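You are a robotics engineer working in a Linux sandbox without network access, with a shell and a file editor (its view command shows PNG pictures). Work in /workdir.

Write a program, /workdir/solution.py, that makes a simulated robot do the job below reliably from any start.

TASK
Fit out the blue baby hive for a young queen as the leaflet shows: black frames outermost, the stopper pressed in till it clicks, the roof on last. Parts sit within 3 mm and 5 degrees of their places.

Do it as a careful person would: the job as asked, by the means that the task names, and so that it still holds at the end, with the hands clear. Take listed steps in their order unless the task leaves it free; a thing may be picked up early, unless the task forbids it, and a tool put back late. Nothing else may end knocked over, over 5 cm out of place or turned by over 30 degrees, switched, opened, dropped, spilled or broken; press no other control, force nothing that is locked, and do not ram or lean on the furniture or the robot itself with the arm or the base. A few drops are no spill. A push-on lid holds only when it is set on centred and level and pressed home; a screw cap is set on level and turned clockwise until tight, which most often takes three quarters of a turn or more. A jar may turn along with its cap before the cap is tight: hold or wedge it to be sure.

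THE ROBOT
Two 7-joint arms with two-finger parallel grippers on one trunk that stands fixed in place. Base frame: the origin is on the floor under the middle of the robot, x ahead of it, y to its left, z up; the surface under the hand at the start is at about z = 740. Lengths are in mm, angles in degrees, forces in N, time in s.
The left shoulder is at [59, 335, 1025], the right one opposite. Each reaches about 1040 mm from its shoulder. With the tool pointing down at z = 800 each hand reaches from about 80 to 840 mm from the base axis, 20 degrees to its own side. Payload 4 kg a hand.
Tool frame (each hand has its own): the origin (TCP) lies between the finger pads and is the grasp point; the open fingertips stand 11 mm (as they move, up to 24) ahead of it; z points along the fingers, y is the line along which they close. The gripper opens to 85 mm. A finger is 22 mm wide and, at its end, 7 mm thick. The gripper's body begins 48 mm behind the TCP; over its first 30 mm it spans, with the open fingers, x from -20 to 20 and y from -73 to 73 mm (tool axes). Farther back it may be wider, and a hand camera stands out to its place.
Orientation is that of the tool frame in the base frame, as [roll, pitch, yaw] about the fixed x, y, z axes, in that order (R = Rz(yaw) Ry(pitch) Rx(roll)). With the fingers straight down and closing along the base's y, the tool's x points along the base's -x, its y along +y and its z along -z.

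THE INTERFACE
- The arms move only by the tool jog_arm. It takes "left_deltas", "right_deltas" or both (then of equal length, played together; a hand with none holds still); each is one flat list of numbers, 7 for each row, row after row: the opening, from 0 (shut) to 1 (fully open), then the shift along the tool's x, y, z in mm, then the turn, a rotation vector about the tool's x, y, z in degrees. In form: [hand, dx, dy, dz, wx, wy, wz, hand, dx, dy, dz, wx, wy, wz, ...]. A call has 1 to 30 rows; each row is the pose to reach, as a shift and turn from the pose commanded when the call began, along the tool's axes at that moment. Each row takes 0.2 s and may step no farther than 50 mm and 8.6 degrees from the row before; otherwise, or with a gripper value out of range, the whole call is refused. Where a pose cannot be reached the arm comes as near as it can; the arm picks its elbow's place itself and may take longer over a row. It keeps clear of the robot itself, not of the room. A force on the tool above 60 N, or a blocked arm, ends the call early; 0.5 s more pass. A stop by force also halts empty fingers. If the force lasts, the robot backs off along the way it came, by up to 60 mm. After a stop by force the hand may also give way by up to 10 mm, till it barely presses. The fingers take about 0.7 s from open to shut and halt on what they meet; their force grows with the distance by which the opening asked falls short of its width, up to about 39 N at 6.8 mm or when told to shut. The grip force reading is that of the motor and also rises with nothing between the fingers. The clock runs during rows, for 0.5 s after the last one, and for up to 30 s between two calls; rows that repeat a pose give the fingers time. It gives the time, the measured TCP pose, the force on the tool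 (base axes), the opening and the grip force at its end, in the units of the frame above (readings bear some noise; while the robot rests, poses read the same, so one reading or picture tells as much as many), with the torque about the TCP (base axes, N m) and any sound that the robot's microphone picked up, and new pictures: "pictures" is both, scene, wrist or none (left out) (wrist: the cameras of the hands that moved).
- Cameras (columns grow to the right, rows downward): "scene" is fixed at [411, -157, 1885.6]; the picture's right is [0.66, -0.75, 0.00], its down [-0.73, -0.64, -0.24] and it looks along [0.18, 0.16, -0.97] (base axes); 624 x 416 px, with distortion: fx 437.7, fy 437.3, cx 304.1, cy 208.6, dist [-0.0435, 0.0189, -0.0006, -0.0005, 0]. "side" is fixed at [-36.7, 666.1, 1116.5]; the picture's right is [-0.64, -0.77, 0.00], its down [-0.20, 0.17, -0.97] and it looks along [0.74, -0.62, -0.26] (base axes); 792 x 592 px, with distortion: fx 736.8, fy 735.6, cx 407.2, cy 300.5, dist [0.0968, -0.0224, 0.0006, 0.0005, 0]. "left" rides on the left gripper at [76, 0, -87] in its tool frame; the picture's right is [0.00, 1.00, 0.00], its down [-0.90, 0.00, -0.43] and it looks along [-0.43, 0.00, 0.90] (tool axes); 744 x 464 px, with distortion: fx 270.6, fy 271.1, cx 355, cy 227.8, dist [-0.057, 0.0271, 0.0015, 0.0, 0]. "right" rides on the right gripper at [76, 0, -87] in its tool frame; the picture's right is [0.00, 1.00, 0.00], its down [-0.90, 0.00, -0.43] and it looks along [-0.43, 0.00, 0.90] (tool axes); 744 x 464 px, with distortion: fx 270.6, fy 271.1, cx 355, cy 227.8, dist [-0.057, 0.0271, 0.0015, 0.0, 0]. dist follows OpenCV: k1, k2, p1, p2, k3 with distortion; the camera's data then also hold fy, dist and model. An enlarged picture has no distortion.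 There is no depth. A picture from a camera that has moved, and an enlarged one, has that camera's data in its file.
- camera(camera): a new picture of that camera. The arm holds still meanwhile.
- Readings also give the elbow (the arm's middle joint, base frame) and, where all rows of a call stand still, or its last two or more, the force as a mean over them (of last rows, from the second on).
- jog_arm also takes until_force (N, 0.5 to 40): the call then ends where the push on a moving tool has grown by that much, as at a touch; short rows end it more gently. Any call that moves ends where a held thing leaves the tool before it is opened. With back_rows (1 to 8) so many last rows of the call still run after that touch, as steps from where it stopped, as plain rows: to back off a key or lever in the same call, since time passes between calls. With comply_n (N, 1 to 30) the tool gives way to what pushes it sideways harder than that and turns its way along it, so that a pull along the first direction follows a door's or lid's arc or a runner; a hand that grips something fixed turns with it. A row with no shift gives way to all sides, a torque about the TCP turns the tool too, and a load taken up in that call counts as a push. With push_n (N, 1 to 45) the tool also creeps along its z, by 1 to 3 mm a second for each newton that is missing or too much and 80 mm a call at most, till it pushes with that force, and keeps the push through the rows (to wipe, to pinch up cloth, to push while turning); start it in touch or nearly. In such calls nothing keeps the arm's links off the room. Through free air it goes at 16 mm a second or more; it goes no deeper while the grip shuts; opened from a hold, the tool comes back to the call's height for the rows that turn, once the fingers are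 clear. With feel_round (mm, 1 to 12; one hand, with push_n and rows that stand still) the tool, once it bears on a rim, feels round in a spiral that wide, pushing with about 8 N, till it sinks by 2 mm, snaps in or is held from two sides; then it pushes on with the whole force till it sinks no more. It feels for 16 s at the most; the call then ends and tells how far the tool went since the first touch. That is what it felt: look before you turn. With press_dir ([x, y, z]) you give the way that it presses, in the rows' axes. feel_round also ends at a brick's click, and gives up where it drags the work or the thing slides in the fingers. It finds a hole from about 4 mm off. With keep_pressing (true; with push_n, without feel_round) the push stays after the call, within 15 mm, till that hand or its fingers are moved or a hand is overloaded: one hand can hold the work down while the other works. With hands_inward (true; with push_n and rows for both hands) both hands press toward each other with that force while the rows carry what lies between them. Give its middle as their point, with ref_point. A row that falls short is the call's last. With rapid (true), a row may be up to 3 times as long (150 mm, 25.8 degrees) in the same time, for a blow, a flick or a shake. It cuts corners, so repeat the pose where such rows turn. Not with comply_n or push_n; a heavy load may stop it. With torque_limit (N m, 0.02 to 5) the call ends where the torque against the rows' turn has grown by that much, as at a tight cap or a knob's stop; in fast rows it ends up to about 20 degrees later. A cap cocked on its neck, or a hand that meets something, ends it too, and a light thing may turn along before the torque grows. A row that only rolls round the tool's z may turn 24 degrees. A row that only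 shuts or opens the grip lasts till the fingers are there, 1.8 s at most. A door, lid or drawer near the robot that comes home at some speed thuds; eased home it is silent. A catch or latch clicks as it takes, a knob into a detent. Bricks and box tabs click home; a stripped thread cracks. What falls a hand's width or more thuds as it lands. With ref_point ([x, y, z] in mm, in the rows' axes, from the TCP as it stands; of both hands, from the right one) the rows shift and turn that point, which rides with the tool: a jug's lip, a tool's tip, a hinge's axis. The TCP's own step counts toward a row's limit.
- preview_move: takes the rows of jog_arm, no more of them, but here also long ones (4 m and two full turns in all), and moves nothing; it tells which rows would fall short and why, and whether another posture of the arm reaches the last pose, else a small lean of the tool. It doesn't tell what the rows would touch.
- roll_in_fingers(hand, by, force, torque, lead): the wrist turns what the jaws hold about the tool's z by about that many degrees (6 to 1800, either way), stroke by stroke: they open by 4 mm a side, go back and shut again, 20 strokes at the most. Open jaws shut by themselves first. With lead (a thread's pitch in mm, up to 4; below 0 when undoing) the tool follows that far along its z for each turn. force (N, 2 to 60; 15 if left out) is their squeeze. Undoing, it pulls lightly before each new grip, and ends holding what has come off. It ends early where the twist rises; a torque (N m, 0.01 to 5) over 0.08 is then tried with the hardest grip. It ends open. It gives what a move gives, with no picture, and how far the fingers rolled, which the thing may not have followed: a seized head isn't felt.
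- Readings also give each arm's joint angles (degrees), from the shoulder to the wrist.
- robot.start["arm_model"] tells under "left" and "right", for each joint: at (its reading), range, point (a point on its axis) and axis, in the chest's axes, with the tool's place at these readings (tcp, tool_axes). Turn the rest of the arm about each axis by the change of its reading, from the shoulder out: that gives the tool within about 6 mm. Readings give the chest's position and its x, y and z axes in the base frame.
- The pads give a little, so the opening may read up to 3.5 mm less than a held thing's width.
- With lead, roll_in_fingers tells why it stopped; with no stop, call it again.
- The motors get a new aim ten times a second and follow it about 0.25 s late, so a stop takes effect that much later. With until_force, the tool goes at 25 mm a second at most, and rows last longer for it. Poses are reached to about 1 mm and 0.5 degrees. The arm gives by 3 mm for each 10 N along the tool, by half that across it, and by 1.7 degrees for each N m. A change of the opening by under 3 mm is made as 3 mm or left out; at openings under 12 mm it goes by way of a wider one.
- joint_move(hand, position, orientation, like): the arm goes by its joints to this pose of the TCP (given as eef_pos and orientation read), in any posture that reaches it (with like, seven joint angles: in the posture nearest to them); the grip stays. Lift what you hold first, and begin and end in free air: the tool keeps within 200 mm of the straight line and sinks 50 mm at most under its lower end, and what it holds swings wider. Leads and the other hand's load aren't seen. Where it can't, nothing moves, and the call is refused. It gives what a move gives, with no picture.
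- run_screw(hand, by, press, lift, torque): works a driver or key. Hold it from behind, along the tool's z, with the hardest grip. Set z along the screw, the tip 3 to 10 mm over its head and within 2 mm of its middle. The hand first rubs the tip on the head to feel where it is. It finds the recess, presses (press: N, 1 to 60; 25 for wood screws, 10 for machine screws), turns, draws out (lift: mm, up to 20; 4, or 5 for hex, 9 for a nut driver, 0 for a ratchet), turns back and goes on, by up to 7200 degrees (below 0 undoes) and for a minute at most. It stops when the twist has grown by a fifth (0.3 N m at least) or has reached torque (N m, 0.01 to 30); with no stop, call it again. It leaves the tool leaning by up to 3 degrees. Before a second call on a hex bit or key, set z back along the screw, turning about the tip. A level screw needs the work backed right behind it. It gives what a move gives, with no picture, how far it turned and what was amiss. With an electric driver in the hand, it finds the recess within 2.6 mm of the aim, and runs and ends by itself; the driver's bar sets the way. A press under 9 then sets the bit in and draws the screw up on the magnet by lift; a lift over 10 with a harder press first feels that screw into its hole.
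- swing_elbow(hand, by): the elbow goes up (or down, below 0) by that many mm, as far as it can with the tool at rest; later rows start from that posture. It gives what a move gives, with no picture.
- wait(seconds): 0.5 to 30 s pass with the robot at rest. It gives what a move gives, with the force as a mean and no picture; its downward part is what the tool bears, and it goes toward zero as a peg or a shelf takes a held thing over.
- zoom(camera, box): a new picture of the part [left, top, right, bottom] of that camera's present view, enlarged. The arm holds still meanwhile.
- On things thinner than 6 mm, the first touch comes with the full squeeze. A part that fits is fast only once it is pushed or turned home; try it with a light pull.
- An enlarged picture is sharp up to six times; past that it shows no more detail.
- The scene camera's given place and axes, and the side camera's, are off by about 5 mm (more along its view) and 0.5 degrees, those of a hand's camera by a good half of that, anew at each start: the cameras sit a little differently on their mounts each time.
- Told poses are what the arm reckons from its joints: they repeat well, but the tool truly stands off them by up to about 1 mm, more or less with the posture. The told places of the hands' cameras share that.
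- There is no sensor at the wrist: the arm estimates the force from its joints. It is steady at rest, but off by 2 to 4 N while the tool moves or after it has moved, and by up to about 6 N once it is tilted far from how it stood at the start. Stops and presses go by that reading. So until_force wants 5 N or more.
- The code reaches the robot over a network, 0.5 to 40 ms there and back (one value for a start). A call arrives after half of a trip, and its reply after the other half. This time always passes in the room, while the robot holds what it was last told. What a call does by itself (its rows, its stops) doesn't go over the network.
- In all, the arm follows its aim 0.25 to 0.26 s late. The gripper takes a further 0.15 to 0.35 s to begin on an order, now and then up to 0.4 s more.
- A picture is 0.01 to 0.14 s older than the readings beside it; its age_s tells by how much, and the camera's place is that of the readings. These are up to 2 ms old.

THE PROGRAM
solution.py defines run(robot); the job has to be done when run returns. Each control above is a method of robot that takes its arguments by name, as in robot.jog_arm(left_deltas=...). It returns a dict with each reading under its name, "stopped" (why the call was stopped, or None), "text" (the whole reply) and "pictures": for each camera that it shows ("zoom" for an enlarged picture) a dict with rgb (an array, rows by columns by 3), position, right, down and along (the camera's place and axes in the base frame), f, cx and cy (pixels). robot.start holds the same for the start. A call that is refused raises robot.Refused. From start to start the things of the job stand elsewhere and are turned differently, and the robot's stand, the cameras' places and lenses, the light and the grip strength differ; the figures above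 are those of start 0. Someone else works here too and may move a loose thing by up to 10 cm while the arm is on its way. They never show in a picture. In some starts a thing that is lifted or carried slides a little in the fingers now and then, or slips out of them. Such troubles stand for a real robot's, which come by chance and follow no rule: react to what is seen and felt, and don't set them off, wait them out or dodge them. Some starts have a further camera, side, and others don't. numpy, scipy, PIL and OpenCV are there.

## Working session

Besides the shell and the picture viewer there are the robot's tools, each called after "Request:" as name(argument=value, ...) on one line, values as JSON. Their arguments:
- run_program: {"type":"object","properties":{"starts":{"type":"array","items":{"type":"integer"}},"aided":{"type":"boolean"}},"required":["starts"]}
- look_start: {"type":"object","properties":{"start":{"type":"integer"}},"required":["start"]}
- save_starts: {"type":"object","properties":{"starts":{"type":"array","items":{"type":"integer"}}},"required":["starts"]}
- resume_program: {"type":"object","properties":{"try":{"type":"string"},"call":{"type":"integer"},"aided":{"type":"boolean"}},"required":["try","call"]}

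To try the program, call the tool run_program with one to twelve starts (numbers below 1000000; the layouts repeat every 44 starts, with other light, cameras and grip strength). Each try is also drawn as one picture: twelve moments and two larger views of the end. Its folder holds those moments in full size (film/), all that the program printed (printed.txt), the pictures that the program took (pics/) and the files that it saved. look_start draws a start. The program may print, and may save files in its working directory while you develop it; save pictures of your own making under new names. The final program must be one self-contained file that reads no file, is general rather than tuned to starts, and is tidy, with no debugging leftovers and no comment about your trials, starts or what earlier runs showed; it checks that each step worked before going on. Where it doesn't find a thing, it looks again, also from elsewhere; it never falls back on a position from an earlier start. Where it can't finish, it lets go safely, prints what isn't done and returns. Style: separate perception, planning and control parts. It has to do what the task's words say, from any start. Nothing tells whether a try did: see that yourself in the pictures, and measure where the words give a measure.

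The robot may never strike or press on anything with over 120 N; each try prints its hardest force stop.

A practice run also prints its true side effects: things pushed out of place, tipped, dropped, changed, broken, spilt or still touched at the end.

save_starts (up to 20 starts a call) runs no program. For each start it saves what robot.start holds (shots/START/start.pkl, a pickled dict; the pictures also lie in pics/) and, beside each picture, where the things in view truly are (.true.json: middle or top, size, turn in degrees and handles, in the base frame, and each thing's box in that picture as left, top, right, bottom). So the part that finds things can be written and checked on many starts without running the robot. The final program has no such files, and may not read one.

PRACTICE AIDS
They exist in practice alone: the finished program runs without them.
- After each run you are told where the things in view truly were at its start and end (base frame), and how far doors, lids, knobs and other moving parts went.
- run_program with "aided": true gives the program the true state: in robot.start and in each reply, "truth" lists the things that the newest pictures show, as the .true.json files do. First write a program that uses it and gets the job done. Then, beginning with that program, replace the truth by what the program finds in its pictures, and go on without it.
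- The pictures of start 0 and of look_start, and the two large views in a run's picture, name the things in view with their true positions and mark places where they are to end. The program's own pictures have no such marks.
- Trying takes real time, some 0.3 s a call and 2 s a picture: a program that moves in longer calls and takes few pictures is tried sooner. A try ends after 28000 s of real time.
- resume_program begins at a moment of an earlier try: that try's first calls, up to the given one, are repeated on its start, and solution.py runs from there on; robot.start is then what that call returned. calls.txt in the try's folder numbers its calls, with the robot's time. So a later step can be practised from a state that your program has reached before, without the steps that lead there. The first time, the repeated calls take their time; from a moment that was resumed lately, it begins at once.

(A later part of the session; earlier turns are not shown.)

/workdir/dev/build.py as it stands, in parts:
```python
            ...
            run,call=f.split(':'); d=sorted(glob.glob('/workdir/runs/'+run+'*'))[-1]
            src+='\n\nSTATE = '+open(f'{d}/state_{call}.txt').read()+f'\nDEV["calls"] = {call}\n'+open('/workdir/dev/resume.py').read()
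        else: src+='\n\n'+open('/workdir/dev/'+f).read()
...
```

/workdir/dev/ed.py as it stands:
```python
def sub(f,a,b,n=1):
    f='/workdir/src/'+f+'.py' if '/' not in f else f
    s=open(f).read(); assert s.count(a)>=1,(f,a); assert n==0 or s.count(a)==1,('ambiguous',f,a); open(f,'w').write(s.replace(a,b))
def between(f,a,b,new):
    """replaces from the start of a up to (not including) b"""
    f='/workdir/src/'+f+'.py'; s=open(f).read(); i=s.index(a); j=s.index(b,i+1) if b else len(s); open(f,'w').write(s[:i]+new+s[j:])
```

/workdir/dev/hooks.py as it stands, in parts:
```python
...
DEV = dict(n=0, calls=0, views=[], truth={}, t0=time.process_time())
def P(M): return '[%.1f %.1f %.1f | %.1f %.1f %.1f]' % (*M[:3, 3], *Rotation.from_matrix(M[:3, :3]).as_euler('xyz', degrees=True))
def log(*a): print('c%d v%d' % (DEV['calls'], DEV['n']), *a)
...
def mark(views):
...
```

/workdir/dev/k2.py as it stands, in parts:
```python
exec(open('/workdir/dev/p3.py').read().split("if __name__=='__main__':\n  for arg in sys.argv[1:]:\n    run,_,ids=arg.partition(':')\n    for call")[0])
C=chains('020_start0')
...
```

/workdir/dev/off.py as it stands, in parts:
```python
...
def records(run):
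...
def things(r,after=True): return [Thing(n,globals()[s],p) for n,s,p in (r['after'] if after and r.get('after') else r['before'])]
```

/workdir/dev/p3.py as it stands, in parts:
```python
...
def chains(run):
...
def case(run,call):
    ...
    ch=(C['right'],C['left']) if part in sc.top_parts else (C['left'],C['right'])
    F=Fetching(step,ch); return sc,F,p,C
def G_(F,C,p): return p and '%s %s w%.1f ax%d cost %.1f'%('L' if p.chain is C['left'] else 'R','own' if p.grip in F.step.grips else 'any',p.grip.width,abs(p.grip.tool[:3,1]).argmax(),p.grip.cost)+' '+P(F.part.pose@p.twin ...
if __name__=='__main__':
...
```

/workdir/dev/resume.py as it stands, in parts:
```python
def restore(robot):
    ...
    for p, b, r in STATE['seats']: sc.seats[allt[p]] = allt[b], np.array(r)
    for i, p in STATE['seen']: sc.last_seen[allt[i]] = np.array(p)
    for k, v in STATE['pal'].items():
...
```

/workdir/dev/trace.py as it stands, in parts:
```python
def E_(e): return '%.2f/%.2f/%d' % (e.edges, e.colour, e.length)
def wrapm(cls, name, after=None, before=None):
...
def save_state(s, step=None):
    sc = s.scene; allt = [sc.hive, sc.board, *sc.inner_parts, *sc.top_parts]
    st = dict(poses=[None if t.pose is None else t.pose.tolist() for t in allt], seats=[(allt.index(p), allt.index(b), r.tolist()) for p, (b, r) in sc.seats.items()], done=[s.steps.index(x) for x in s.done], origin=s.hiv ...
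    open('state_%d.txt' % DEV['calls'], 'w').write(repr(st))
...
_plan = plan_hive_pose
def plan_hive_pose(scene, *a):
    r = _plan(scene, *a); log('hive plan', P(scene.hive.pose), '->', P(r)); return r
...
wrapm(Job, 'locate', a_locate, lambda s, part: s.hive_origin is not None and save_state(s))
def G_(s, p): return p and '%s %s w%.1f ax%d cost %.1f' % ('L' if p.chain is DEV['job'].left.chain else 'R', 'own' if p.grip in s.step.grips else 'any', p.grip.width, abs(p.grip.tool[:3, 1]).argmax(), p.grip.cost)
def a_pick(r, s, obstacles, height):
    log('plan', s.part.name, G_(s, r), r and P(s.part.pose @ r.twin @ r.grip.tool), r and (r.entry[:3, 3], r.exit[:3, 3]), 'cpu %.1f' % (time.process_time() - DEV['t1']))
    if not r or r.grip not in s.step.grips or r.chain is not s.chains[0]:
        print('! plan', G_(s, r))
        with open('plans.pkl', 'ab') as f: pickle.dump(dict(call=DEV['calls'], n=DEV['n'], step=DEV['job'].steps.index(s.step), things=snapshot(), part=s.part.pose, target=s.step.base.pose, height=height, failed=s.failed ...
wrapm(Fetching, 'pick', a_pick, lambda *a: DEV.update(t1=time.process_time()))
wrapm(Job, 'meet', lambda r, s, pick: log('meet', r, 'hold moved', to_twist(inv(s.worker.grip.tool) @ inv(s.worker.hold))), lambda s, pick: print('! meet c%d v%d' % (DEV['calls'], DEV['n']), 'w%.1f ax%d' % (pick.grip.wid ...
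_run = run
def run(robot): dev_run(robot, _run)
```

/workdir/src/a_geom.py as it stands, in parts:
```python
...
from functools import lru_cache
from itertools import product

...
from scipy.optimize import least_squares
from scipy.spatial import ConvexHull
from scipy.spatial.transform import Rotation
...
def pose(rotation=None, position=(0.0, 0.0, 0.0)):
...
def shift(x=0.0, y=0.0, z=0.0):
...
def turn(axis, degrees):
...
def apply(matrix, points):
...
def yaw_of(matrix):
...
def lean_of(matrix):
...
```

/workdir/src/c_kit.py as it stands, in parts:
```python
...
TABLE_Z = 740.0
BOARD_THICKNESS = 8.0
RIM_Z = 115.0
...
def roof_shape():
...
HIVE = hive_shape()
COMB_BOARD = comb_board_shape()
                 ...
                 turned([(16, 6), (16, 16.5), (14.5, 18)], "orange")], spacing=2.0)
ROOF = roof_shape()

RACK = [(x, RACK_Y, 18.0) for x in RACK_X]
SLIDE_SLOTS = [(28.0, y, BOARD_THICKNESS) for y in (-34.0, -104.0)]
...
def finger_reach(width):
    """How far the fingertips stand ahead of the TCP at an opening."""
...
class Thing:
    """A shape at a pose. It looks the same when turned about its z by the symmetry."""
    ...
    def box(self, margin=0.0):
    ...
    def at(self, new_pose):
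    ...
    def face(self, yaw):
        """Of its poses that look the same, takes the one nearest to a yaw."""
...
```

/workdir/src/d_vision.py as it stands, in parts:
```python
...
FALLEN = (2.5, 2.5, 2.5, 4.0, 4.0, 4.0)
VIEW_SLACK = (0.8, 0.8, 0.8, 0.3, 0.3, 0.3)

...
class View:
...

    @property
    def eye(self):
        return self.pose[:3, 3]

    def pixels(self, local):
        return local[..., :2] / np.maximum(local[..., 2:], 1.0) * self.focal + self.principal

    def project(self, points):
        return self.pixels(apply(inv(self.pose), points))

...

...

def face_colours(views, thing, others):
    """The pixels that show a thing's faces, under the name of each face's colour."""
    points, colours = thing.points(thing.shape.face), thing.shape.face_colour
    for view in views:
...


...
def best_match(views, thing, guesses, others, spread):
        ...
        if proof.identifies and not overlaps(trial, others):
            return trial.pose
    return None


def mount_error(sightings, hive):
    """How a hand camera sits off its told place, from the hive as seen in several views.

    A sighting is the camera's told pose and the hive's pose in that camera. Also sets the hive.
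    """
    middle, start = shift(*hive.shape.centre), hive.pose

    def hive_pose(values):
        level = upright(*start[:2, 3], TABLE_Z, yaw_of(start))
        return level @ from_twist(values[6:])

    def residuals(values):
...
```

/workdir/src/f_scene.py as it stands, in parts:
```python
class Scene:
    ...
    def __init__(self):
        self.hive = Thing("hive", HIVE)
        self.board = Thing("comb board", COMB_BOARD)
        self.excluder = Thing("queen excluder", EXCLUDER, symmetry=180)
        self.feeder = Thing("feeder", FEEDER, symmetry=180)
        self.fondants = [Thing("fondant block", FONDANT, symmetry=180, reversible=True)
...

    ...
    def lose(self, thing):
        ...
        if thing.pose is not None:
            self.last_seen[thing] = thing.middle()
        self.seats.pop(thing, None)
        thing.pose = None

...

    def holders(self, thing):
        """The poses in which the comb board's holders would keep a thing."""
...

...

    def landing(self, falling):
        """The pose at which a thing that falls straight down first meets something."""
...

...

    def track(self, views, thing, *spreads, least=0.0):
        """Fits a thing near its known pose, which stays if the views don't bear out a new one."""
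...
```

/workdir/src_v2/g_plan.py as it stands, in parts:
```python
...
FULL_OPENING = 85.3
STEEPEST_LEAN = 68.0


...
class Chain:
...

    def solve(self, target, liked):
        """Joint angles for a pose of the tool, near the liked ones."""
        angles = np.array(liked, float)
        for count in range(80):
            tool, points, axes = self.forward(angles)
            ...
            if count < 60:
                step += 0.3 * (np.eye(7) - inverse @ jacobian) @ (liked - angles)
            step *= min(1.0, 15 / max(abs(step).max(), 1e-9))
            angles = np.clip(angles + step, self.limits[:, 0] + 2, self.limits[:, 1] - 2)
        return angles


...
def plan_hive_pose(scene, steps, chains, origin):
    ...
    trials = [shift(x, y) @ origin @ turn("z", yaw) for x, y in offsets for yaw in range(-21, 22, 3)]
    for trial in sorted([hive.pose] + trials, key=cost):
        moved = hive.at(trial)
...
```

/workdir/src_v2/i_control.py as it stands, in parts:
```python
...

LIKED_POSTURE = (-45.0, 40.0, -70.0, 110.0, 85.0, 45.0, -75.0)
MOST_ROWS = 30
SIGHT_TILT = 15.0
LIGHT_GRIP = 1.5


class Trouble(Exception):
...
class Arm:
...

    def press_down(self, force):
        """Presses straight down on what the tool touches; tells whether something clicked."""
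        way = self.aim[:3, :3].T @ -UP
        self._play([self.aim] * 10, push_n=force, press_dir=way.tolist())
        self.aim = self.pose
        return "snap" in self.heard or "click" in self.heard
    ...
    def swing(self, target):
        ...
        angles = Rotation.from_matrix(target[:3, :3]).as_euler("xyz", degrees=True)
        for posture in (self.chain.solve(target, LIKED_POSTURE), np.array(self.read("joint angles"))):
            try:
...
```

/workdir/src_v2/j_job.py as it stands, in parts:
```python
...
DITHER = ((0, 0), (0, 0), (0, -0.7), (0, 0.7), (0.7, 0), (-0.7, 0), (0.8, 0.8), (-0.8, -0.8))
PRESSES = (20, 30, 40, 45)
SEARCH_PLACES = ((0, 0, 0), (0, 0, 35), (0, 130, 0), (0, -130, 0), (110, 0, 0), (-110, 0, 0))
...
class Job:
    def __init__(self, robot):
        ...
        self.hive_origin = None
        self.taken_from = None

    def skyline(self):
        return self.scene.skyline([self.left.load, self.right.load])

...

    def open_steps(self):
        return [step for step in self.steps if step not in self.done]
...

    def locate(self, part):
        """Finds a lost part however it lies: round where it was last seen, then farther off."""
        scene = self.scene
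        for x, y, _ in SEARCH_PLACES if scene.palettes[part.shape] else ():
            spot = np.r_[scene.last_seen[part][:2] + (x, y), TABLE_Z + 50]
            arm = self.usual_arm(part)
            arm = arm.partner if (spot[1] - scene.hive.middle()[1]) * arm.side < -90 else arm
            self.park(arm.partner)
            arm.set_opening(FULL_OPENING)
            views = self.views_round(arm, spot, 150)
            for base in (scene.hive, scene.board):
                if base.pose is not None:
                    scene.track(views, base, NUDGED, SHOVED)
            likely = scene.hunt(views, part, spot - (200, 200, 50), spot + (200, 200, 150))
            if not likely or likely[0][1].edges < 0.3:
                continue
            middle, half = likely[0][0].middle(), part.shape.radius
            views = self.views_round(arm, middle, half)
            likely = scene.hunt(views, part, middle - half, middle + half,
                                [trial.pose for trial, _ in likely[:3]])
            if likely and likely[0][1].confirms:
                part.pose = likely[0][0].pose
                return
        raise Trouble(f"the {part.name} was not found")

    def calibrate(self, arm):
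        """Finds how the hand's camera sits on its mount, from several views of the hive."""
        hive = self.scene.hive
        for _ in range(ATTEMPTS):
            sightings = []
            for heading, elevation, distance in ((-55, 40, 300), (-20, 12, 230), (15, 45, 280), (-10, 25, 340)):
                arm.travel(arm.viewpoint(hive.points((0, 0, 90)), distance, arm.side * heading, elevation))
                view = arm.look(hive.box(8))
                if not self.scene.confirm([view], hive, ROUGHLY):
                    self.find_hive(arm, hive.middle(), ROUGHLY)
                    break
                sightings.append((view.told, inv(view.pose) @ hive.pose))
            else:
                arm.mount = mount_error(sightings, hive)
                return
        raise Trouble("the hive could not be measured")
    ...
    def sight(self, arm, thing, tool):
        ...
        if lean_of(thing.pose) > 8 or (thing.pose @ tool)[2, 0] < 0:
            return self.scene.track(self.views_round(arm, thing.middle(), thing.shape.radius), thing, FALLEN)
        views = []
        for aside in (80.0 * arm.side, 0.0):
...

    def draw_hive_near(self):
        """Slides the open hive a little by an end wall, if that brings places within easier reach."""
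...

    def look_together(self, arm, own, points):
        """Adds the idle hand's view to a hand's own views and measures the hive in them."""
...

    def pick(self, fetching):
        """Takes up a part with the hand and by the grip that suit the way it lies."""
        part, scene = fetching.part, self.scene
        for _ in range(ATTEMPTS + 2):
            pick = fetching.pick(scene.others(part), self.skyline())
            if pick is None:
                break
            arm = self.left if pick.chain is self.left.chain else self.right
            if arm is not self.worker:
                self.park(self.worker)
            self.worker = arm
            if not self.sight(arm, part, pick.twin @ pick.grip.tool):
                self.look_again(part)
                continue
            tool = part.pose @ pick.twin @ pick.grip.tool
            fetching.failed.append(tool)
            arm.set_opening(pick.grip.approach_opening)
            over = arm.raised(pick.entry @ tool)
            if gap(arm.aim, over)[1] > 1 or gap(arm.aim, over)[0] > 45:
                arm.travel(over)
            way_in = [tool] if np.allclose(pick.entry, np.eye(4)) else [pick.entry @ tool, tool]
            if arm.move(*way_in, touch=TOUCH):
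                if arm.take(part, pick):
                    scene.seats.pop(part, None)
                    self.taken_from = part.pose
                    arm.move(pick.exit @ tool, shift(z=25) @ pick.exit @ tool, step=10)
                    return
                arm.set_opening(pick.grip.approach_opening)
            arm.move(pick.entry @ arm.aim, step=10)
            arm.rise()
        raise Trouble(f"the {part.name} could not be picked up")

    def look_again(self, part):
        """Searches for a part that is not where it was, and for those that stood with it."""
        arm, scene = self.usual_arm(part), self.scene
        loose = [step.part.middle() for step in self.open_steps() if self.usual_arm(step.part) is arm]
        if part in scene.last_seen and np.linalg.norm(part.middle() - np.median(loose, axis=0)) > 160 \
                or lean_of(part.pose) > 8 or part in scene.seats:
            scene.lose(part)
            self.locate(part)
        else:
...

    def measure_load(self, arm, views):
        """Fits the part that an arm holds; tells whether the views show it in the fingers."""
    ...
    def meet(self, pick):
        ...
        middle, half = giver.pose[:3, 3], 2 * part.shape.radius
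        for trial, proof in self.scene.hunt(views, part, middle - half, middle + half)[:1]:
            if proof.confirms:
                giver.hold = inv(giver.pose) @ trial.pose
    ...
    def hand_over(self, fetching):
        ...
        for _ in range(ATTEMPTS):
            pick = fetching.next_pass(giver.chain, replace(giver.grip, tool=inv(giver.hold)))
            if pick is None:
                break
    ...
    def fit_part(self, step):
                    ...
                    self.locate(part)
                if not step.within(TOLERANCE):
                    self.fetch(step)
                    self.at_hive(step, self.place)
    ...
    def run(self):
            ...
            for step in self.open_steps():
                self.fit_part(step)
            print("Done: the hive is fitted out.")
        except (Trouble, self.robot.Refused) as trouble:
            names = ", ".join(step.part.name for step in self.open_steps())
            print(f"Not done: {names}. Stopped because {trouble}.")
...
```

```bash
cd /workdir; cat > src/h_pick.py <<'EOF'


SKEWS = [turn("x", roll) @ turn("z", yaw) for roll, yaw in product((0, -15, 15), (0, -18, 18, -36, 36))]


@dataclass(eq=False)
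class Pick:
    """How an arm takes up a part that is turned by a twin.

    The hand may stand askew, for the jaws square the part up. It comes down to the entry
    and leaves by the exit; both are shifts from the grip.
    """
    chain: Chain
    twin: np.ndarray
    grip: Grip
    skew: int = 0
    opening: float = None
    entry: np.ndarray = None
    exit: np.ndarray = None

    def tool(self, part_pose):
        pinch = shift(z=finger_reach(self.grip.width) - 5)
        return part_pose @ self.twin @ self.grip.tool @ pinch @ SKEWS[self.skew] @ inv(pinch)


class Surroundings:
    """What a hand has to keep clear of round a part; all of it ends below a height."""

    def __init__(self, scene, part, height):
        self.things, self.height = scene.others(part), height
        self.things.sort(key=lambda thing: np.linalg.norm(thing.middle() - part.middle()) - thing.shape.radius)
        mat = np.clip(lowest(part) - TABLE_Z, 0, BOARD_THICKNESS)
        self.into_table = inv(shift(z=mat) @ scene.table.pose)

    def _over_table(self, points):
        inside, _, height = apply(self.into_table, points).T
        return height[inside > -6].min(initial=25.0) + 0.5

    def hits(self, hand):
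        """A quick test by the hand's corners alone."""
        corners = hand.points(hand.shape.corners)
        return self._over_table(corners) < 0.3 or any(
            depth_of_points(apply(inv(thing.pose), corners), thing.shape, 0.3) < 0.3 for thing in self.things)

    def room(self, thing, *more):
        points = thing.points(np.r_[thing.shape.corners, thing.shape.edge])
        return min(self._over_table(points), clearance(thing, [*self.things, *more]))

    def passes(self, thing, places, least, *more):
        """Whether a thing keeps more than the least room as it is shifted along straight legs."""
        for start, end in zip(places, places[1:]):
            steps = int(np.ceil(np.linalg.norm(end - start) / 10))
            for place in np.linspace(start, end, steps + 1)[1:]:
                if self.room(thing.at(shift(*(place - places[0])) @ thing.pose), *more) <= least:
                    return False
        return True


def hands_fit(held, grip, room):
    """Whether one hand can come for a grip, and the other then draw back from the held one."""
    giver, taker = (gripper_at(each.tool, each.approach_opening) for each in (held, grip))
    return held.tool[:3, 2] @ grip.tool[:3, 2] < 0.82 - room / 25 and all(
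        clearance(one.at(one.pose @ shift(z=-back)), [other]) > room
        for back in (0, 12, 30) for one, other in ((giver, taker), (taker, giver)))


def meeting_pose(left_tool, right_tool, middle, height):
    """A part's pose before the chest at which both hands reach their tools in it with ease."""
    wanted = [(0.6, -0.7, -0.35), (0.6, 0.7, -0.35), UP]
    given = [left_tool[:3, 2], right_tool[:3, 2], left_tool[:3, 0]]
    rotation = Rotation.align_vectors(wanted, given, weights=(1, 1, 0.02))[0].as_matrix()
    return pose(rotation, (600, 0, height) - rotation @ middle)


class Fetching:
    """Plans how a step's part gets into a hand that can set it in its place.

    The hands pass the part between them if it does not lie so that one of them can take
    it by one of the step's own grips. The first chain is that of the usual hand.
    """

    def __init__(self, step, chains):
        self.step, self.part, self.chains = step, step.part, chains
        self.soft = step.grips[0].soft
        self.failed = []
        self.passing_costs = {}

    def other(self, chain):
        return self.chains[chain is self.chains[0]]

    def placing_cost(self, chain, grip):
        """How hard it is for an arm to set the part in its place by one of the step's grips."""
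        tools = [self.step.target(offset) @ grip.tool for offset in (self.step.gates[0], (0, 0, 0))]
        excess = strain(chain, tools)
        usual = chain is self.chains[0]
        return grip.cost + excess + 12 * (not usual) if excess < (40 if usual else 12) else np.inf

    def free(self, grip):
        """Whether the open hand can come straight along its fingers for a grip."""
        hand = gripper_at(grip.tool, grip.approach_opening)
        return all(clearance(hand.at(grip.tool @ shift(z=-back)), [self.part.at(np.eye(4))]) > 0.8
                   for back in (0, 15, 35))

    def last_pass(self, taker, held, room):
        """The best twin and grip of the step's own by which an arm can take the part over."""
        costs = {grip: self.placing_cost(taker, grip) for grip in self.step.grips}
        options = product(sorted((grip for grip in costs if costs[grip] < np.inf), key=costs.get),
                          self.part.twins())
        return next((Pick(taker, twin, grip) for grip, twin in options
                     if hands_fit(held, grip.twinned(twin), room)), None)

    def next_pass(self, giver, held, room):
        """How the other arm takes the part over: for good, or to pass it back. None if it can't."""
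        taker = self.other(giver)
        last = self.last_pass(taker, held, room)
        if last or min(self.placing_cost(giver, grip) for grip in self.step.grips) == np.inf:
            return last
        options = sorted(any_grips(self.part.shape, self.soft),
                         key=lambda grip: grip.cost + 12 * held.tool[:3, 2] @ grip.tool[:3, 2])
        return next((Pick(taker, np.eye(4), grip) for grip in options[:400] if hands_fit(held, grip, room)
                     and self.free(grip) and self.last_pass(giver, grip, room)), None)

    def passing_cost(self, chain, grip):
        """What it costs to get from a grip to one of the step's own."""
        if (chain, grip) not in self.passing_costs:
            following = self.next_pass(chain, grip, HAND_ROOMS[0])
            self.passing_costs[chain, grip] = 15 * (following.grip not in self.step.grips) if following else np.inf
        return self.passing_costs[chain, grip]

    def _options(self, own, skews):
        """Picks by the step's own grips or by any others, each with the least that it costs."""
        part, step = self.part, self.step
        twins = part.twins() if own or part.symmetry < 90 else [np.eye(4)]
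        grips = step.grips if own else any_grips(part.shape, self.soft)
        for twin, grip, chain in product(twins, grips, self.chains):
            if (part.pose @ twin @ grip.tool)[2, 2] > 0.1:
                continue
            if own:
                base = self.placing_cost(chain, grip) + gap(part.pose @ twin, step.target())[1] / 30
            else:
                base = 40 + grip.cost + 3 * (chain is self.chains[0])
            for skew in skews:
                pick = Pick(chain, twin, grip, skew)
                tool = pick.tool(part.pose)
                if SHORTEST_STRETCH - 30 < chain.stretch(tool) < FULL_STRETCH + 3:
                    lean = 180 - lean_of(tool)
                    awkward = max(0.0, lean - 50) / 2 + (0 if own else lean / 10 + 3 * (tool[0, 0] < 0))
                    askew = lean_of(SKEWS[skew]) + abs(yaw_of(SKEWS[skew])) * 2 / 3
                    yield base + strain(chain, [tool]) + awkward + askew, pick

    def _route(self, pick, around):
        """Sets a pick's opening, entry and exit; returns what its lack of room costs."""
        grip, part, tool = pick.grip, self.part, pick.tool(self.part.pose)
        shut = gripper_at(tool, grip.width)
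        if around.hits(shut) or around.room(shut) < 0.3:
            return np.inf
        if 180 - lean_of(tool) > EASY_LEAN and not pick.chain.reaches(tool):
            return np.inf

        def way(things, asides, least, *more):
            for aside in asides:
                corner = shift(*aside) @ tool
                moved = [thing.at(shift(*aside) @ thing.pose) for thing in things]
                places = [each[:3, 3] for each in (tool, corner, raised(pick.chain, corner, moved, around.height))]
                if pick.chain.stretch(corner) < FULL_STRETCH + 3 and all(
                        around.passes(thing, places, bound, *more) for thing, bound in zip(things, least)):
                    return shift(*aside)
            return None

        def crowding(opening):
            hand = gripper_at(tool, opening)
            room, slack = around.room(hand), clearance(hand, [part]) if pick.skew else (opening - grip.width) / 2
            return 6 * max(0.0, 3.0 - room) + 3 * max(0.0, 5.0 - slack) if min(room, slack - 1.5) > 0.3 else np.inf

        extras = (14, 8, 22, 32) if pick.skew else (14, 8)
        pick.opening = min((min(grip.width + extra, FULL_OPENING) for extra in extras), key=crowding)
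        cost, wide = crowding(pick.opening), gripper_at(tool, pick.opening)
        backwards = [-back * tool[:3, 2] for back in (0, 30, 80)]
        pick.entry = way([wide], backwards, [min(around.room(wide), 1.0) - 0.3], part) if cost < np.inf else None
        if pick.entry is None:
            return np.inf
        sideways = [apply(turn("z", angle), (length, 0, 6)) for length in (15, 45) for angle in range(0, 360, 45)]
        pick.exit = way([part, shut], backwards + sideways, [min(around.room(part), 0.0) - 1.5, 0.0])
        if pick.exit is None:
            pick.exit, cost = pick.entry, cost + 25
        return cost + 15 * sum(np.less(gap(tool, earlier), (12, 25)).all() for earlier in self.failed)

    def pick(self, around):
        """The best way to take up the part, or None."""
        best, least = None, np.inf
        for own, skews in product((True, False), ([0], range(1, len(SKEWS)))):
            if least < 40 * (not own) + 12 * (0 not in skews) + 5:
                continue
            for cost, pick in sorted(self._options(own, skews), key=lambda option: option[0]):
                if cost >= least - 2:
                    break
                cost += self._route(pick, around)
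                if cost < least and not own:
                    cost += self.passing_cost(pick.chain, pick.grip)
                if cost < least:
                    best, least = pick, cost
        return best


def drag_ways(part, around, to_edge):
    """Clear shifts that take a part into the open or part way over the table's edge, the best first."""
    middle, least = part.middle(), min(around.room(part), 0.0) - 1.5
    edges = np.concatenate([thing.points(thing.shape.edge) for thing in around.things])
    walls = cKDTree(edges[edges[:, 2] > lowest(part) + 12, :2])
    depth = apply(around.into_table, middle)[0]
    depths = np.arange(OVERHANG_DEPTH if to_edge else 60, depth + 60, 15)
    ways = np.array([(goal - depth, aside, 0) for goal in depths for aside in range(-150, 151, 15)])
    costs = ((0.9 if to_edge else 0.3) * ways[:, 0] + 0.1 * np.linalg.norm(ways, axis=1)
             - np.minimum(walls.query((middle + ways @ around.into_table[:3, :3])[:, :2])[0], 110))
    for way in ways[np.argsort(costs)] @ around.into_table[:3, :3]:
        if np.linalg.norm(way) > 12 and around.passes(part, [middle, middle + way], least):
            yield way


def plan_drag(part, chains, around, to_edge):
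    """An arm, the pose at which its shut fingers press on a part, and the way to drag it; or None."""
    shape, above = part.shape, apply(inv(part.pose), part.middle() + 1e4 * UP)
    level = shape.face_normal @ part.pose[2, :3] > 0.75
    spots = part.points(shape.face[level & ~shape.hides(shape.face, above)])
    spots = spots[np.argsort(np.linalg.norm((spots - part.points(shape.face.mean(0)))[:, :2], axis=1))]
    presses = []
    for spot, heading in product(np.r_[spots[:2], spots[4:60:8]], sorted(range(-90, 91, 15), key=abs)):
        for grip in top_grips(spot, 0, (30, 40, 20, 50, 10, 0), heading):
            hand = gripper_at(shift(z=2) @ grip.tool, 0)
            if not around.hits(hand) and around.room(hand, part) > 0.5:
                presses.append(hand)
    for way in islice(drag_ways(part, around, to_edge), 40):
        for hand, chain in product(presses, chains):
            tools, start = [hand.pose, shift(*way) @ hand.pose], hand.pose[:3, 3]
            top = raised(chain, hand.pose, [hand], around.height)[:3, 3]
            if (strain(chain, tools) < 8 and not around.hits(hand.at(tools[1]))
                    and all(around.passes(hand, [start, end], 0.5) for end in (start + way, top))):
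                return chain, shift(z=-2) @ hand.pose, way
    return None
EOF
python3 - <<'EOF'
exec(open('/workdir/dev/ed.py').read())
sub('a_geom','from itertools import product','from itertools import islice, product')
sub('a_geom','from scipy.spatial import ConvexHull','from scipy.spatial import ConvexHull, cKDTree')
sub('g_plan','STEEPEST_LEAN = 68.0\n','''LIKED_POSTURE = (-45.0, 40.0, -70.0, 110.0, 85.0, 45.0, -75.0)
JOINT_MARGINS = np.array([13.0, 13.0, 13.0, 2.0, 13.0, 13.0, 13.0])
EASY_LEAN = 65.0
HAND_ROOMS = (5.0, 3.0)
OVERHANG_DEPTH = 20.0
''')
sub('i_control','LIKED_POSTURE = (-45.0, 40.0, -70.0, 110.0, 85.0, 45.0, -75.0)\n','')
sub('g_plan','''    def solve(self, target, liked):
        """Joint angles for a pose of the tool, near the liked ones."""
        angles = np.array(liked, float)
''','''    def solve(self, target):
        """Joint angles for a pose of the tool, near the liked ones and clear of their limits."""
        angles = np.array(LIKED_POSTURE)
''')
sub('g_plan','@ (liked - angles)','@ (LIKED_POSTURE - angles)')
sub('g_plan','''            angles = np.clip(angles + step, self.limits[:, 0] + 2, self.limits[:, 1] - 2)
        return angles
''','''            angles = np.clip(angles + step, self.limits[:, 0] + JOINT_MARGINS, self.limits[:, 1] - JOINT_MARGINS)
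        return angles

    def reaches(self, target):
        return max(gap(self.forward(self.solve(target))[0], target)) < 2
''')
sub('i_control','self.chain.solve(target, LIKED_POSTURE)','self.chain.solve(target)')
sub('c_kit','ROOF = roof_shape()\n','ROOF = roof_shape()\nTABLE = Shape([block((0, 600), both(600), (-2, 0), "wood")], spacing=5.0)\n')
sub('f_scene','''        self.board = Thing("comb board", COMB_BOARD)
''','''        self.board = Thing("comb board", COMB_BOARD)
        self.table = Thing("table", TABLE, shift(z=TABLE_Z))
''')
EOF
sed -i 's/r=F.pick(sc.others(F.part),p\[.height.\])/r=F.pick(Surroundings(sc,F.part,p["height"]))/; s/P(F.part.pose@p.twin@p.grip.tool)/"skew%d open%.0f "%(p.skew,p.opening)+P(p.tool(F.part.pose))/' dev/p3.py
python3 dev/p3.py 020_start0 > /tmp/a.txt & python3 dev/p3.py 020_start2 020_start13 020_start6:461,782,1158; wait; cat /tmp/a.txt
```

```text
start2 161 fondant block inhive [110.  33. 124.] lean 119 -> R own w21.0 ax0 cost 0.0 skew0 open35 [709.6 -206.0 888.2 | -118.8 -10.8 -27.4] 0.4s
start2 265 fondant block inhive [-41.  11.  21.] lean 90 -> R any w35.0 ax1 cost 6.7 skew6 open57 [712.2 -18.5 782.5 | 165.4 5.1 147.6] 6.0s
start2 1541 entrance slide inhive [-272.  -48.   21.] lean 90 -> R any w12.0 ax0 cost 12.5 skew0 open20 [689.2 229.9 774.6 | 178.9 -59.8 38.2] 8.4s
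start2 1601 entrance slide inhive [-192. -107.   15.] lean 56 -> R any w40.0 ax0 cost 18.0 skew0 open54 [610.8 153.2 781.7 | 178.9 -10.9 53.9] 1.4s
start13 445 comb frame inhive [-47. 127.  48.] lean 83 -> R any w18.0 ax0 cost 10.4 skew0 open32 [770.5 89.1 842.8 | -179.9 -37.4 18.1] 0.8s
start6 461 black frame inhive [-289.   41.   63.] lean 0 -> L own w18.0 ax0 cost 0.0 skew5 open26 [756.0 292.7 859.7 | 165.2 -40.0 2.5] 1.3s
start6 782 entrance slide inhive [-233.  -87.   12.] lean 58 -> L any w40.0 ax0 cost 25.3 skew0 open54 [629.6 224.6 787.3 | -179.7 1.5 -3.2] 1.1s
start6 1158 stopper inhive [ 85.  -5. 122.] lean 178 -> R any w32.0 ax1 cost 30.8 skew0 open46 [745.4 -86.1 878.7 | 179.4 -13.0 26.4] 14.2s
start0 106 queen excluder inhive [-149. -124.    3.] lean 89 -> None 1.8s
start0 157 feeder inhive [ 92.  -4. 104.] lean 140 -> R any w30.0 ax0 cost 8.2 skew0 open44 [712.2 -173.2 891.8 | -146.6 6.7 4.7] 2.3s
start0 415 fondant block inhive [-274. -139.   29.] lean 111 -> R any w35.0 ax1 cost 3.0 skew0 open49 [575.7 217.1 781.7 | -179.6 21.2 -87.0] 1.1s
start0 497 fondant block inhive [100.  20.  56.] lean 4 -> None 2.4s
start0 508 fondant block inhive [-244.   22.   43.] lean 3 -> L any w35.0 ax1 cost 25.6 skew1 open67 [737.6 170.9 794.9 | -173.3 11.6 -68.8] 1.3s
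start0 619 comb frame inhive [-173.   80.   22.] lean 89 -> R any w18.0 ax0 cost 17.0 skew14 open40 [725.6 123.4 778.7 | 117.0 -20.9 74.0] 4.6s
start0 667 comb frame inhive [-284.   43.  109.] lean 46 -> L own w18.0 ax0 cost 2.0 skew5 open40 [789.3 238.0 894.5 | 164.9 -4.2 4.4] 0.1s
start0 821 entrance slide inhive [-123. -124.   18.] lean 89 -> R any w54.0 ax2 cost 17.4 skew0 open68 [581.1 67.4 775.6 | -179.3 -12.4 11.9] 3.5s
start0 1062 inner cover inhive [ 86. 113.  10.] lean 1 -> None 3.5s
```

```bash
cd /workdir; python3 - <<'EOF'
exec(open('/workdir/dev/ed.py').read())
between('h_pick','''    def __init__(self, scene, part, height):''','''    def _over_table''','''    def __init__(self, part, things, table, height):
        self.things = sorted(things, key=lambda thing: np.linalg.norm(thing.middle() - part.middle()))
        self.height = height
        mat = np.clip(lowest(part) - TABLE_Z, 0, BOARD_THICKNESS)
        self.into_table = inv(shift(z=mat) @ table.pose)

''')
sub('h_pick','''def drag_ways(''','''def needs_edge(fetching):
    """Whether a part lies so flat that no hand could take it up even from a bare table."""
    part = fetching.part
    alone = part.at(shift(*((620, 0, TABLE_Z) - np.r_[part.middle()[:2], lowest(part)])) @ part.pose)
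    bare = Surroundings(alone, [], Scene().table, TABLE_Z + RIM_Z)
    return Fetching(replace(fetching.step, part=alone), fetching.chains).pick(bare) is None


def drag_ways(''')
sub('h_pick','''def plan_drag(part, chains, around, to_edge):
    """An arm, the pose at which its shut fingers press on a part, and the way to drag it; or None."""
''','''def plan_drag(fetching, around):
    """An arm, the pose at which its shut fingers press on a part, and the way to drag it; or None."""
    part, chains = fetching.part, fetching.chains
''')
sub('h_pick','drag_ways(part, around, to_edge), 40)','drag_ways(part, around, needs_edge(fetching)), 40)')
sub('g_plan','''    for trial in sorted([hive.pose] + trials, key=cost):''','''    for trial in sorted([hive.pose] * near_origin(hive, origin) + trials, key=cost):''')
sub('g_plan','''def plan_hive_pose(''','''def near_origin(hive, origin):
    return bool(gap(hive.pose, origin)[0] < 45)


def plan_hive_pose(''')
sub('g_plan','''            return trial
    return hive.pose
''','''            return trial
    return hive.pose if near_origin(hive, origin) else origin


def nearest_hive_pose(scene):
    """The pose nearest to the robot to which the hive can be slid for a while."""
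    hive, others = scene.hive, scene.others(scene.hive)
    room = clearance(hive, others) - 1
    for ahead, aside in product(range(-110, 0, 10), (0, -15, 15, -30, 30)):
        halfway, moved = (hive.at(shift(share * ahead, share * aside) @ hive.pose) for share in (0.5, 1))
        on_table = apply(inv(scene.table.pose), moved.box())[:, 0].min() > 0
        if on_table and min(clearance(halfway, others), clearance(moved, others)) > room:
            return moved.pose
    return hive.pose
''')
sub('f_scene','''            self.last_seen[thing] = thing.middle()
''','''            self.last_seen[thing] = thing.at(thing.pose)
''')
sub('f_scene','''    def holders(self, thing):''','''    def in_hive(self, part):
        return (abs(apply(inv(self.hive.pose), part.middle())[:2]) < HIVE.high[:2]).all()

    def holders(self, thing):''')
sub('f_scene','''    def landing(self, falling):''','''    def find_table_edge(self, views, spot):
        """Fits the table's front edge near a spot; tells whether it was found."""
        guesses = [shift(spot[0] + offset, spot[1], TABLE_Z) for offset in range(-80, 81, 20)]
        found = best_match(views, self.table, guesses, self.known(), TABLE_EDGE)
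        if found is not None:
            self.table.pose = found
        return found is not None

    def landing(self, falling):''')
sub('d_vision','VIEW_SLACK =','TABLE_EDGE = (8.0, 0.1, 0.1, 0.01, 0.01, 2.5)\nVIEW_SLACK =')
sub('i_control','''    def press_down(self, force):
        """Presses straight down on what the tool touches; tells whether something clicked."""
        way = self.aim[:3, :3].T @ -UP
        self._play([self.aim] * 10, push_n=force, press_dir=way.tolist())
''','''    def press_down(self, force, way=None):
        """Presses straight down, at rest or along a way; tells whether something clicked."""
        path = [self.aim] * 10 if way is None else eased_path(self.aim, shift(*way) @ self.aim, 12)
        self._play(path, push_n=force, press_dir=(self.aim[:3, :3].T @ -UP).tolist())
''')
# ---- job
sub('j_job','''        self.taken_from = None

''','''        self.taken_from = None
        self.strays = set()

''')
sub('j_job','''    def open_steps(self):''','''    def put_to_work(self, chain):
        """Makes the arm with this chain the worker."""
        if self.worker.chain is not chain:
            self.park(self.worker)
            self.worker = self.worker.partner
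        return self.worker

    def surroundings(self, part):
        return Surroundings(part, self.scene.others(part), self.scene.table, self.skyline())

    def open_steps(self):''')
between('j_job','''    def locate(self, part):''','''    def calibrate(''','''    def locate(self, part):
        """Finds a lost part however it lies: round where it was last seen, then farther off."""
        scene = self.scene
        self.strays.add(part)
        for x, y, _ in SEARCH_PLACES if scene.palettes[part.shape] else ():
            last = scene.last_seen[part]
            spot = np.r_[last.middle()[:2] + (x, y), TABLE_Z + 50]
            arm = self.usual_arm(part)
            arm = arm.partner if (spot[1] - scene.hive.middle()[1]) * arm.side < -90 else arm
            self.put_to_work(arm.chain)
            self.park(arm.partner)
            arm.set_opening(FULL_OPENING)
            views = self.views_round(arm, spot, 150)
            for base in (scene.hive, scene.board):
                if base.pose is not None:
                    scene.track(views, base, NUDGED, SHOVED)
            places = [step.target() for step in self.steps if step.part is part and step.base.pose is not None]
            low, high = np.minimum(spot + [(-200, -200, -50), (200, 200, 150)], (FARTHEST_X, np.inf, np.inf))
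            likely = scene.hunt(views, part, low, high, [scene.landing(last), *places])
            if not likely or likely[0][1].edges < 0.4:
                continue
            middle, half = likely[0][0].middle(), part.shape.radius
            views = self.views_round(arm, middle, half)
            likely = scene.hunt(views, part, middle - half, middle + half,
                                [trial.pose for trial, _ in likely[:3]] + places)
            if likely and likely[0][1].confirms and likely[0][1].edges > 0.52:
                part.pose = likely[0][0].pose
                return
        raise Trouble(f"the {part.name} was not found")

    def find_table_edge(self, y):
        """Measures the table's front edge beside a place."""
        arm = self.put_to_work((self.left if y > -100 else self.right).chain)
        front = min(thing.box()[:, 0].min() for thing in self.scene.known())
        self.park(arm.partner)
        arm.set_opening(FULL_OPENING)
        for aside in (0, 100, -100):
            spot = front, y + aside
            if self.scene.find_table_edge(self.overview(arm, spot), spot):
                return
        raise Trouble("the table's edge was not found")

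''')
sub('j_job','''            return self.scene.track(self.views_round(arm, thing.middle(), thing.shape.radius), thing, FALLEN)
''','''            return self.scene.confirm_fallen(self.views_round(arm, thing.middle(), thing.shape.radius), thing)
''')
sub('f_scene','''    def track(self, views''','''    def confirm_fallen(self, views, part):
        """Fits a fallen part near its known pose; tells whether the views show it there."""
        trial, others = part.at(part.pose), self.others(part)
        seen = fit_loosely(views, trial, others).proves
        if seen:
            part.pose = resting(trial, others)
        return seen

    def track(self, views''')
sub('j_job','likely[0][1].confirms and likely[0][1].edges > 0.52','likely[0][1].proves')
sub('d_vision','''

def face_colours(''','''
    @property
    def proves(self):
        """Whether it is enough for a thing that was free to take any pose."""
        return self.confirms and self.edges > 0.52


def face_colours(''')
between('j_job','''    def draw_hive_near(self):''','''    def look_together(''','''    def slide_hive(self, plan):
        """Slides the open hive by its end walls till it stands about as planned; tells if it moved."""
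        scene, hive, start = self.scene, self.scene.hive, self.scene.hive.pose
        ends = {arm: (-121.0 * arm.side, 0, 98) for arm in (self.left, self.right) if not arm.load}
        for _ in range(0 if scene.cover in scene.seats else ATTEMPTS):
            goal = plan()
            travels = {arm: np.linalg.norm(apply(goal, end) - hive.points(end)) for arm, end in ends.items()}
            arm = max(travels, key=travels.get)
            if travels[arm] < (12 if near_origin(hive, self.hive_origin) else 6):
                break
            self.park(arm.partner)
            grip = easiest_grip(arm.chain, top_grips(ends[arm], 10), [hive.pose, goal], scene.others(hive))
            tool = grip.tool
            if not self.sight(arm, hive, tool):
                self.find_hive_again(arm)
                continue
            arm.set_opening(grip.approach_opening)
            if arm.move(hive.pose @ tool, touch=TOUCH):
                arm.set_opening(0)
                if arm.spans(grip.width):
                    arm.move(goal @ tool, step=8)
                    hive.pose = arm.pose @ inv(tool)
                arm.set_opening(grip.approach_opening)
            arm.rise()
            arm.set_opening(FULL_OPENING)
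            if not scene.confirm([arm.look()], hive, SHOVED):
                self.find_hive(arm, hive.middle())
        return gap(start, hive.pose)[0] > 10

    def draw_hive_near(self):
        """Brings the hive to where, close to its origin, all places are within easiest reach."""
        steps = self.open_steps()
        chains = [self.usual_arm(step.part).chain for step in steps]
        self.slide_hive(lambda: plan_hive_pose(self.scene, steps, chains, self.hive_origin))

''')
between('j_job','''    def pick(self, fetching):''','''    def measure_load(''','''    def pick(self, fetching):
        """Takes up a part with the hand and by the grip that suit the way it lies."""
        part = fetching.part
        for _ in range(2 * ATTEMPTS):
            pick = fetching.pick(self.surroundings(part))
            if pick is None:
                if part in self.strays:
                    self.work_loose(fetching)
                self.look_again(part)
            elif not self.sight(self.put_to_work(pick.chain), part, pick.tool(np.eye(4))):
                self.look_again(part)
            else:
                fetching.failed.append(pick.tool(part.pose))
                if self.take_up(self.worker, part, pick):
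                    return
        raise Trouble(f"the {part.name} could not be picked up")

    def take_up(self, arm, part, pick):
        """Goes in, grips a part and lifts it a little; draws back and says so if that fails."""
        tool = pick.tool(part.pose)
        arm.set_opening(pick.opening)
        over = arm.raised(pick.entry @ tool)
        if gap(arm.aim, over)[1] > 1 or gap(arm.aim, over)[0] > 45:
            arm.travel(over)
        way_in = [tool] if np.allclose(pick.entry, np.eye(4)) else [pick.entry @ tool, tool]
        if arm.move(*way_in, touch=TOUCH):
            if arm.take(part, pick):
                self.scene.seats.pop(part, None)
                self.taken_from = part.pose
                arm.move(pick.exit @ tool, shift(z=25) @ pick.exit @ tool, step=10)
                return True
            arm.set_opening(pick.opening)
        arm.move(pick.entry @ arm.aim, step=10)
        arm.rise()
        return False

    def work_loose(self, fetching):
        """Moves a part that no hand can take up: with the hive that it lies in, or by dragging it."""
        part, scene = fetching.part, self.scene
        self.find_table_edge(part.middle()[1])
        if scene.in_hive(part):
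            scene.seat(part, scene.hive)
            goal = nearest_hive_pose(scene)
            if near_origin(scene.hive, self.hive_origin) and self.slide_hive(lambda: goal):
                return
        drag = plan_drag(fetching, self.surroundings(part))
        if drag is None:
            raise Trouble(f"the {part.name} lies out of the hands' reach")
        chain, tool, way = drag
        arm, force = self.put_to_work(chain), DRAG_FORCE / (2 if fetching.soft else 1)
        self.park(arm.partner)
        arm.set_opening(0)
        arm.travel(shift(z=6) @ tool)
        arm.press_down(force)
        arm.press_down(force, way)
        arm.rise()
        part.pose = shift(*way) @ part.pose

    def look_again(self, part):
        """Searches for a part that is not where it was: first with those that stood by it, then alone."""
        arm, scene = self.usual_arm(part), self.scene
        if part in self.strays or part in scene.seats:
            scene.lose(part)
            self.locate(part)
        else:
            self.strays.add(part)
            loose = [step.part.middle() for step in self.open_steps() if self.usual_arm(step.part) is arm]
            self.take_stock(self.put_to_work(arm.chain), np.median(loose, axis=0), SEARCH_PLACES[:2])

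''')
sub('j_job','''            pick = fetching.next_pass(giver.chain, replace(giver.grip, tool=inv(giver.hold)))
''','''            held = replace(giver.grip, tool=inv(giver.hold))
            pick = next(filter(None, (fetching.next_pass(giver.chain, held, room) for room in HAND_ROOMS)), None)
''')
sub('j_job','''        for trial, proof in self.scene.hunt(views, part, middle - half, middle + half)[:1]:
            if proof.confirms:''','''        for trial, proof in self.scene.hunt(views, part, middle - half, middle + half, [part.pose])[:1]:
            if proof.proves:''')
sub('j_job','''                if not step.within(TOLERANCE):
                    self.fetch(step)''','''                if not (step.grips[0].soft and step.within((12, 25))):
                    self.fetch(step)''')
sub('j_job','''                self.fit_part(step)
''','''                self.fit_part(step)
                if not near_origin(self.scene.hive, self.hive_origin):
                    self.draw_hive_near()
''')
sub('j_job','''PRESSES = ''','''DRAG_FORCE = 8.0
FARTHEST_X = 870.0
PRESSES = ''')
# ---- dev
sub('/workdir/dev/trace.py',"seen=[(allt.index(t), p.tolist()) for t, p in sc.last_seen.items()]","seen=[(allt.index(t), p.pose.tolist()) for t, p in sc.last_seen.items()]")
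sub('/workdir/dev/resume.py',"sc.last_seen[allt[i]] = np.array(p)","sc.last_seen[allt[i]] = allt[i].at(np.array(p) if np.ndim(p) == 2 else shift(*p) @ turn('z', -90) @ shift(*-allt[i].shape.centre))")
sub('/workdir/dev/trace.py',"def a_pick(r, s, obstacles, height):","def a_pick(r, s, around):\n    if s.step not in DEV['job'].steps: return log('bare plan', bool(r))\n    height = around.height")
sub('/workdir/dev/trace.py',"r and P(s.part.pose @ r.twin @ r.grip.tool)","r and P(r.tool(s.part.pose))")
sub('/workdir/dev/trace.py',"'%s %s w%.1f ax%d cost %.1f' % (","'%s %s w%.1f ax%d cost %.1f skew%d open%.0f' % (")
sub('/workdir/dev/trace.py',"abs(p.grip.tool[:3, 1]).argmax(), p.grip.cost)","abs(p.grip.tool[:3, 1]).argmax(), p.grip.cost, p.skew, p.opening)")
sub('/workdir/dev/trace.py',"if not r or r.grip not in s.step.grips or","if not r or r.skew or r.grip not in s.step.grips or")
sub('/workdir/dev/trace.py',"height=height, failed=s.failed)","height=height, failed=s.failed, table=DEV['job'].scene.table.pose)")
sub('/workdir/dev/trace.py',"_run = run\n","""wrapm(Scene, 'find_table_edge', lambda r, s, views, spot: log('table', r, P(s.table.pose), E_(evidence(views, s.table, s.known()))))
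wrapm(Scene, 'confirm_fallen', lambda r, s, views, part: (mark(views), log('confirm_fallen', part.name, r, P(part.pose))))
wrapm(Job, 'take_up', lambda r, s, arm, part, pick: r or print('! take_up failed c%d' % DEV['calls']))
_plan_drag = plan_drag
def plan_drag(f, around):
    t = time.process_time(); r = _plan_drag(f, around); print('! drag c%d' % DEV['calls'], r and ('L' if r[0] is DEV['job'].left.chain else 'R', P(r[1]), r[2].round()), '%.0fs' % (time.process_time() - t)); return r
_nearest = nearest_hive_pose
def nearest_hive_pose(scene):
    r = _nearest(scene); print('! hive nearer', (r - scene.hive.pose)[:2, 3].round()); return r
_run = run
""")
sub('/workdir/dev/p3.py','Surroundings(sc,F.part,p["height"])','Surroundings(F.part,sc.others(F.part),sc.table,p["height"])')
sub('/workdir/dev/p3.py','    F=Fetching(step,ch); return','    sc.table.pose=p.get("table",sc.table.pose); F=Fetching(step,ch); return')
EOF
cat > dev/p4.py <<'EOF'
exec(open('/workdir/dev/p3.py').read().split("if __name__=='__main__':\n  for arg in sys.argv[1:]:\n    run,_,ids=arg.partition(':')\n    for call")[0])
R=records('020_start0'); sc,F,p,C=case('020_start0',106)
for ns in ((22,23),(23,25),(5,6)):
    t0=time.time(); print(sc.find_table_edge([V(R[n]) for n in ns],(540,100)),P(sc.table.pose),E(evidence([V(R[n]) for n in ns],sc.table,sc.known())),time.time()-t0)
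sc.find_table_edge([V(R[n]) for n in (23,25)],(540,100))
for run,call in (('020_start0',106),('020_start0',619),('020_start2',265)):
    tp=sc.table.pose; sc,F,p,C=case(run,call); sc.table.pose=tp
    S=lambda: Surroundings(F.part,sc.others(F.part),sc.table,p['height'])
    t0=time.time(); d=plan_drag(F,S()); print(run,call,d and (P(d[1]),d[2]),time.time()-t0, P(nearest_hive_pose(sc)),P(sc.hive.pose))
    if d:
        F.part.pose=shift(*d[2])@F.part.pose; t0=time.time(); print('  ',G_(F,C,F.pick(S())),time.time()-t0)
EOF
python3 dev/p4.py
```

```text
False [0.0 0.0 740.0 | 0.0 0.0 0.0] 0.10/0.76/1100 1.0487244129180908
True [499.8 99.3 740.0 | 0.0 -0.0 0.1] 0.76/0.57/1765 0.9413197040557861
False [499.8 99.3 740.0 | 0.0 -0.0 0.1] 0.07/0.37/365 0.4191548824310303
020_start0 106 ('[593.1 98.0 771.9 | 180.0 -30.0 0.0]', array([-71.42, -30.15,  -0.  ])) 4.072444438934326 [705.0 -82.3 740.7 | -0.1 -0.0 -90.0] [715.0 -52.3 740.7 | -0.1 -0.0 -90.0]
   R any w4.0 ax0 cost 8.1 skew0 open18 [462.5 58.3 743.6 | 89.9 0.5 86.3] 1.3884565830230713
020_start0 619 ('[795.0 119.8 793.9 | 180.0 -30.0 -45.0]', array([35.07,  0.07,  0.  ])) 3.932656764984131 [714.8 -53.5 739.8 | -0.2 -0.0 -89.9] [714.8 -53.5 739.8 | -0.2 -0.0 -89.9]
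   R any w18.0 ax0 cost 17.8 skew12 open40 [760.7 124.5 778.5 | 115.2 -4.7 82.1] 1.270073413848877
020_start2 265 ('[714.4 -9.3 797.1 | 180.0 -10.0 0.0]', array([-15.59, -15.03,  -0.  ])) 2.515840768814087 [692.7 -48.5 740.1 | 0.1 0.0 -99.3] [692.7 -48.5 740.1 | 0.1 0.0 -99.3]
   R any w35.0 ax1 cost 6.2 skew1 open57 [694.2 -23.8 783.1 | -179.8 -0.5 -31.8] 1.8366098403930664
```

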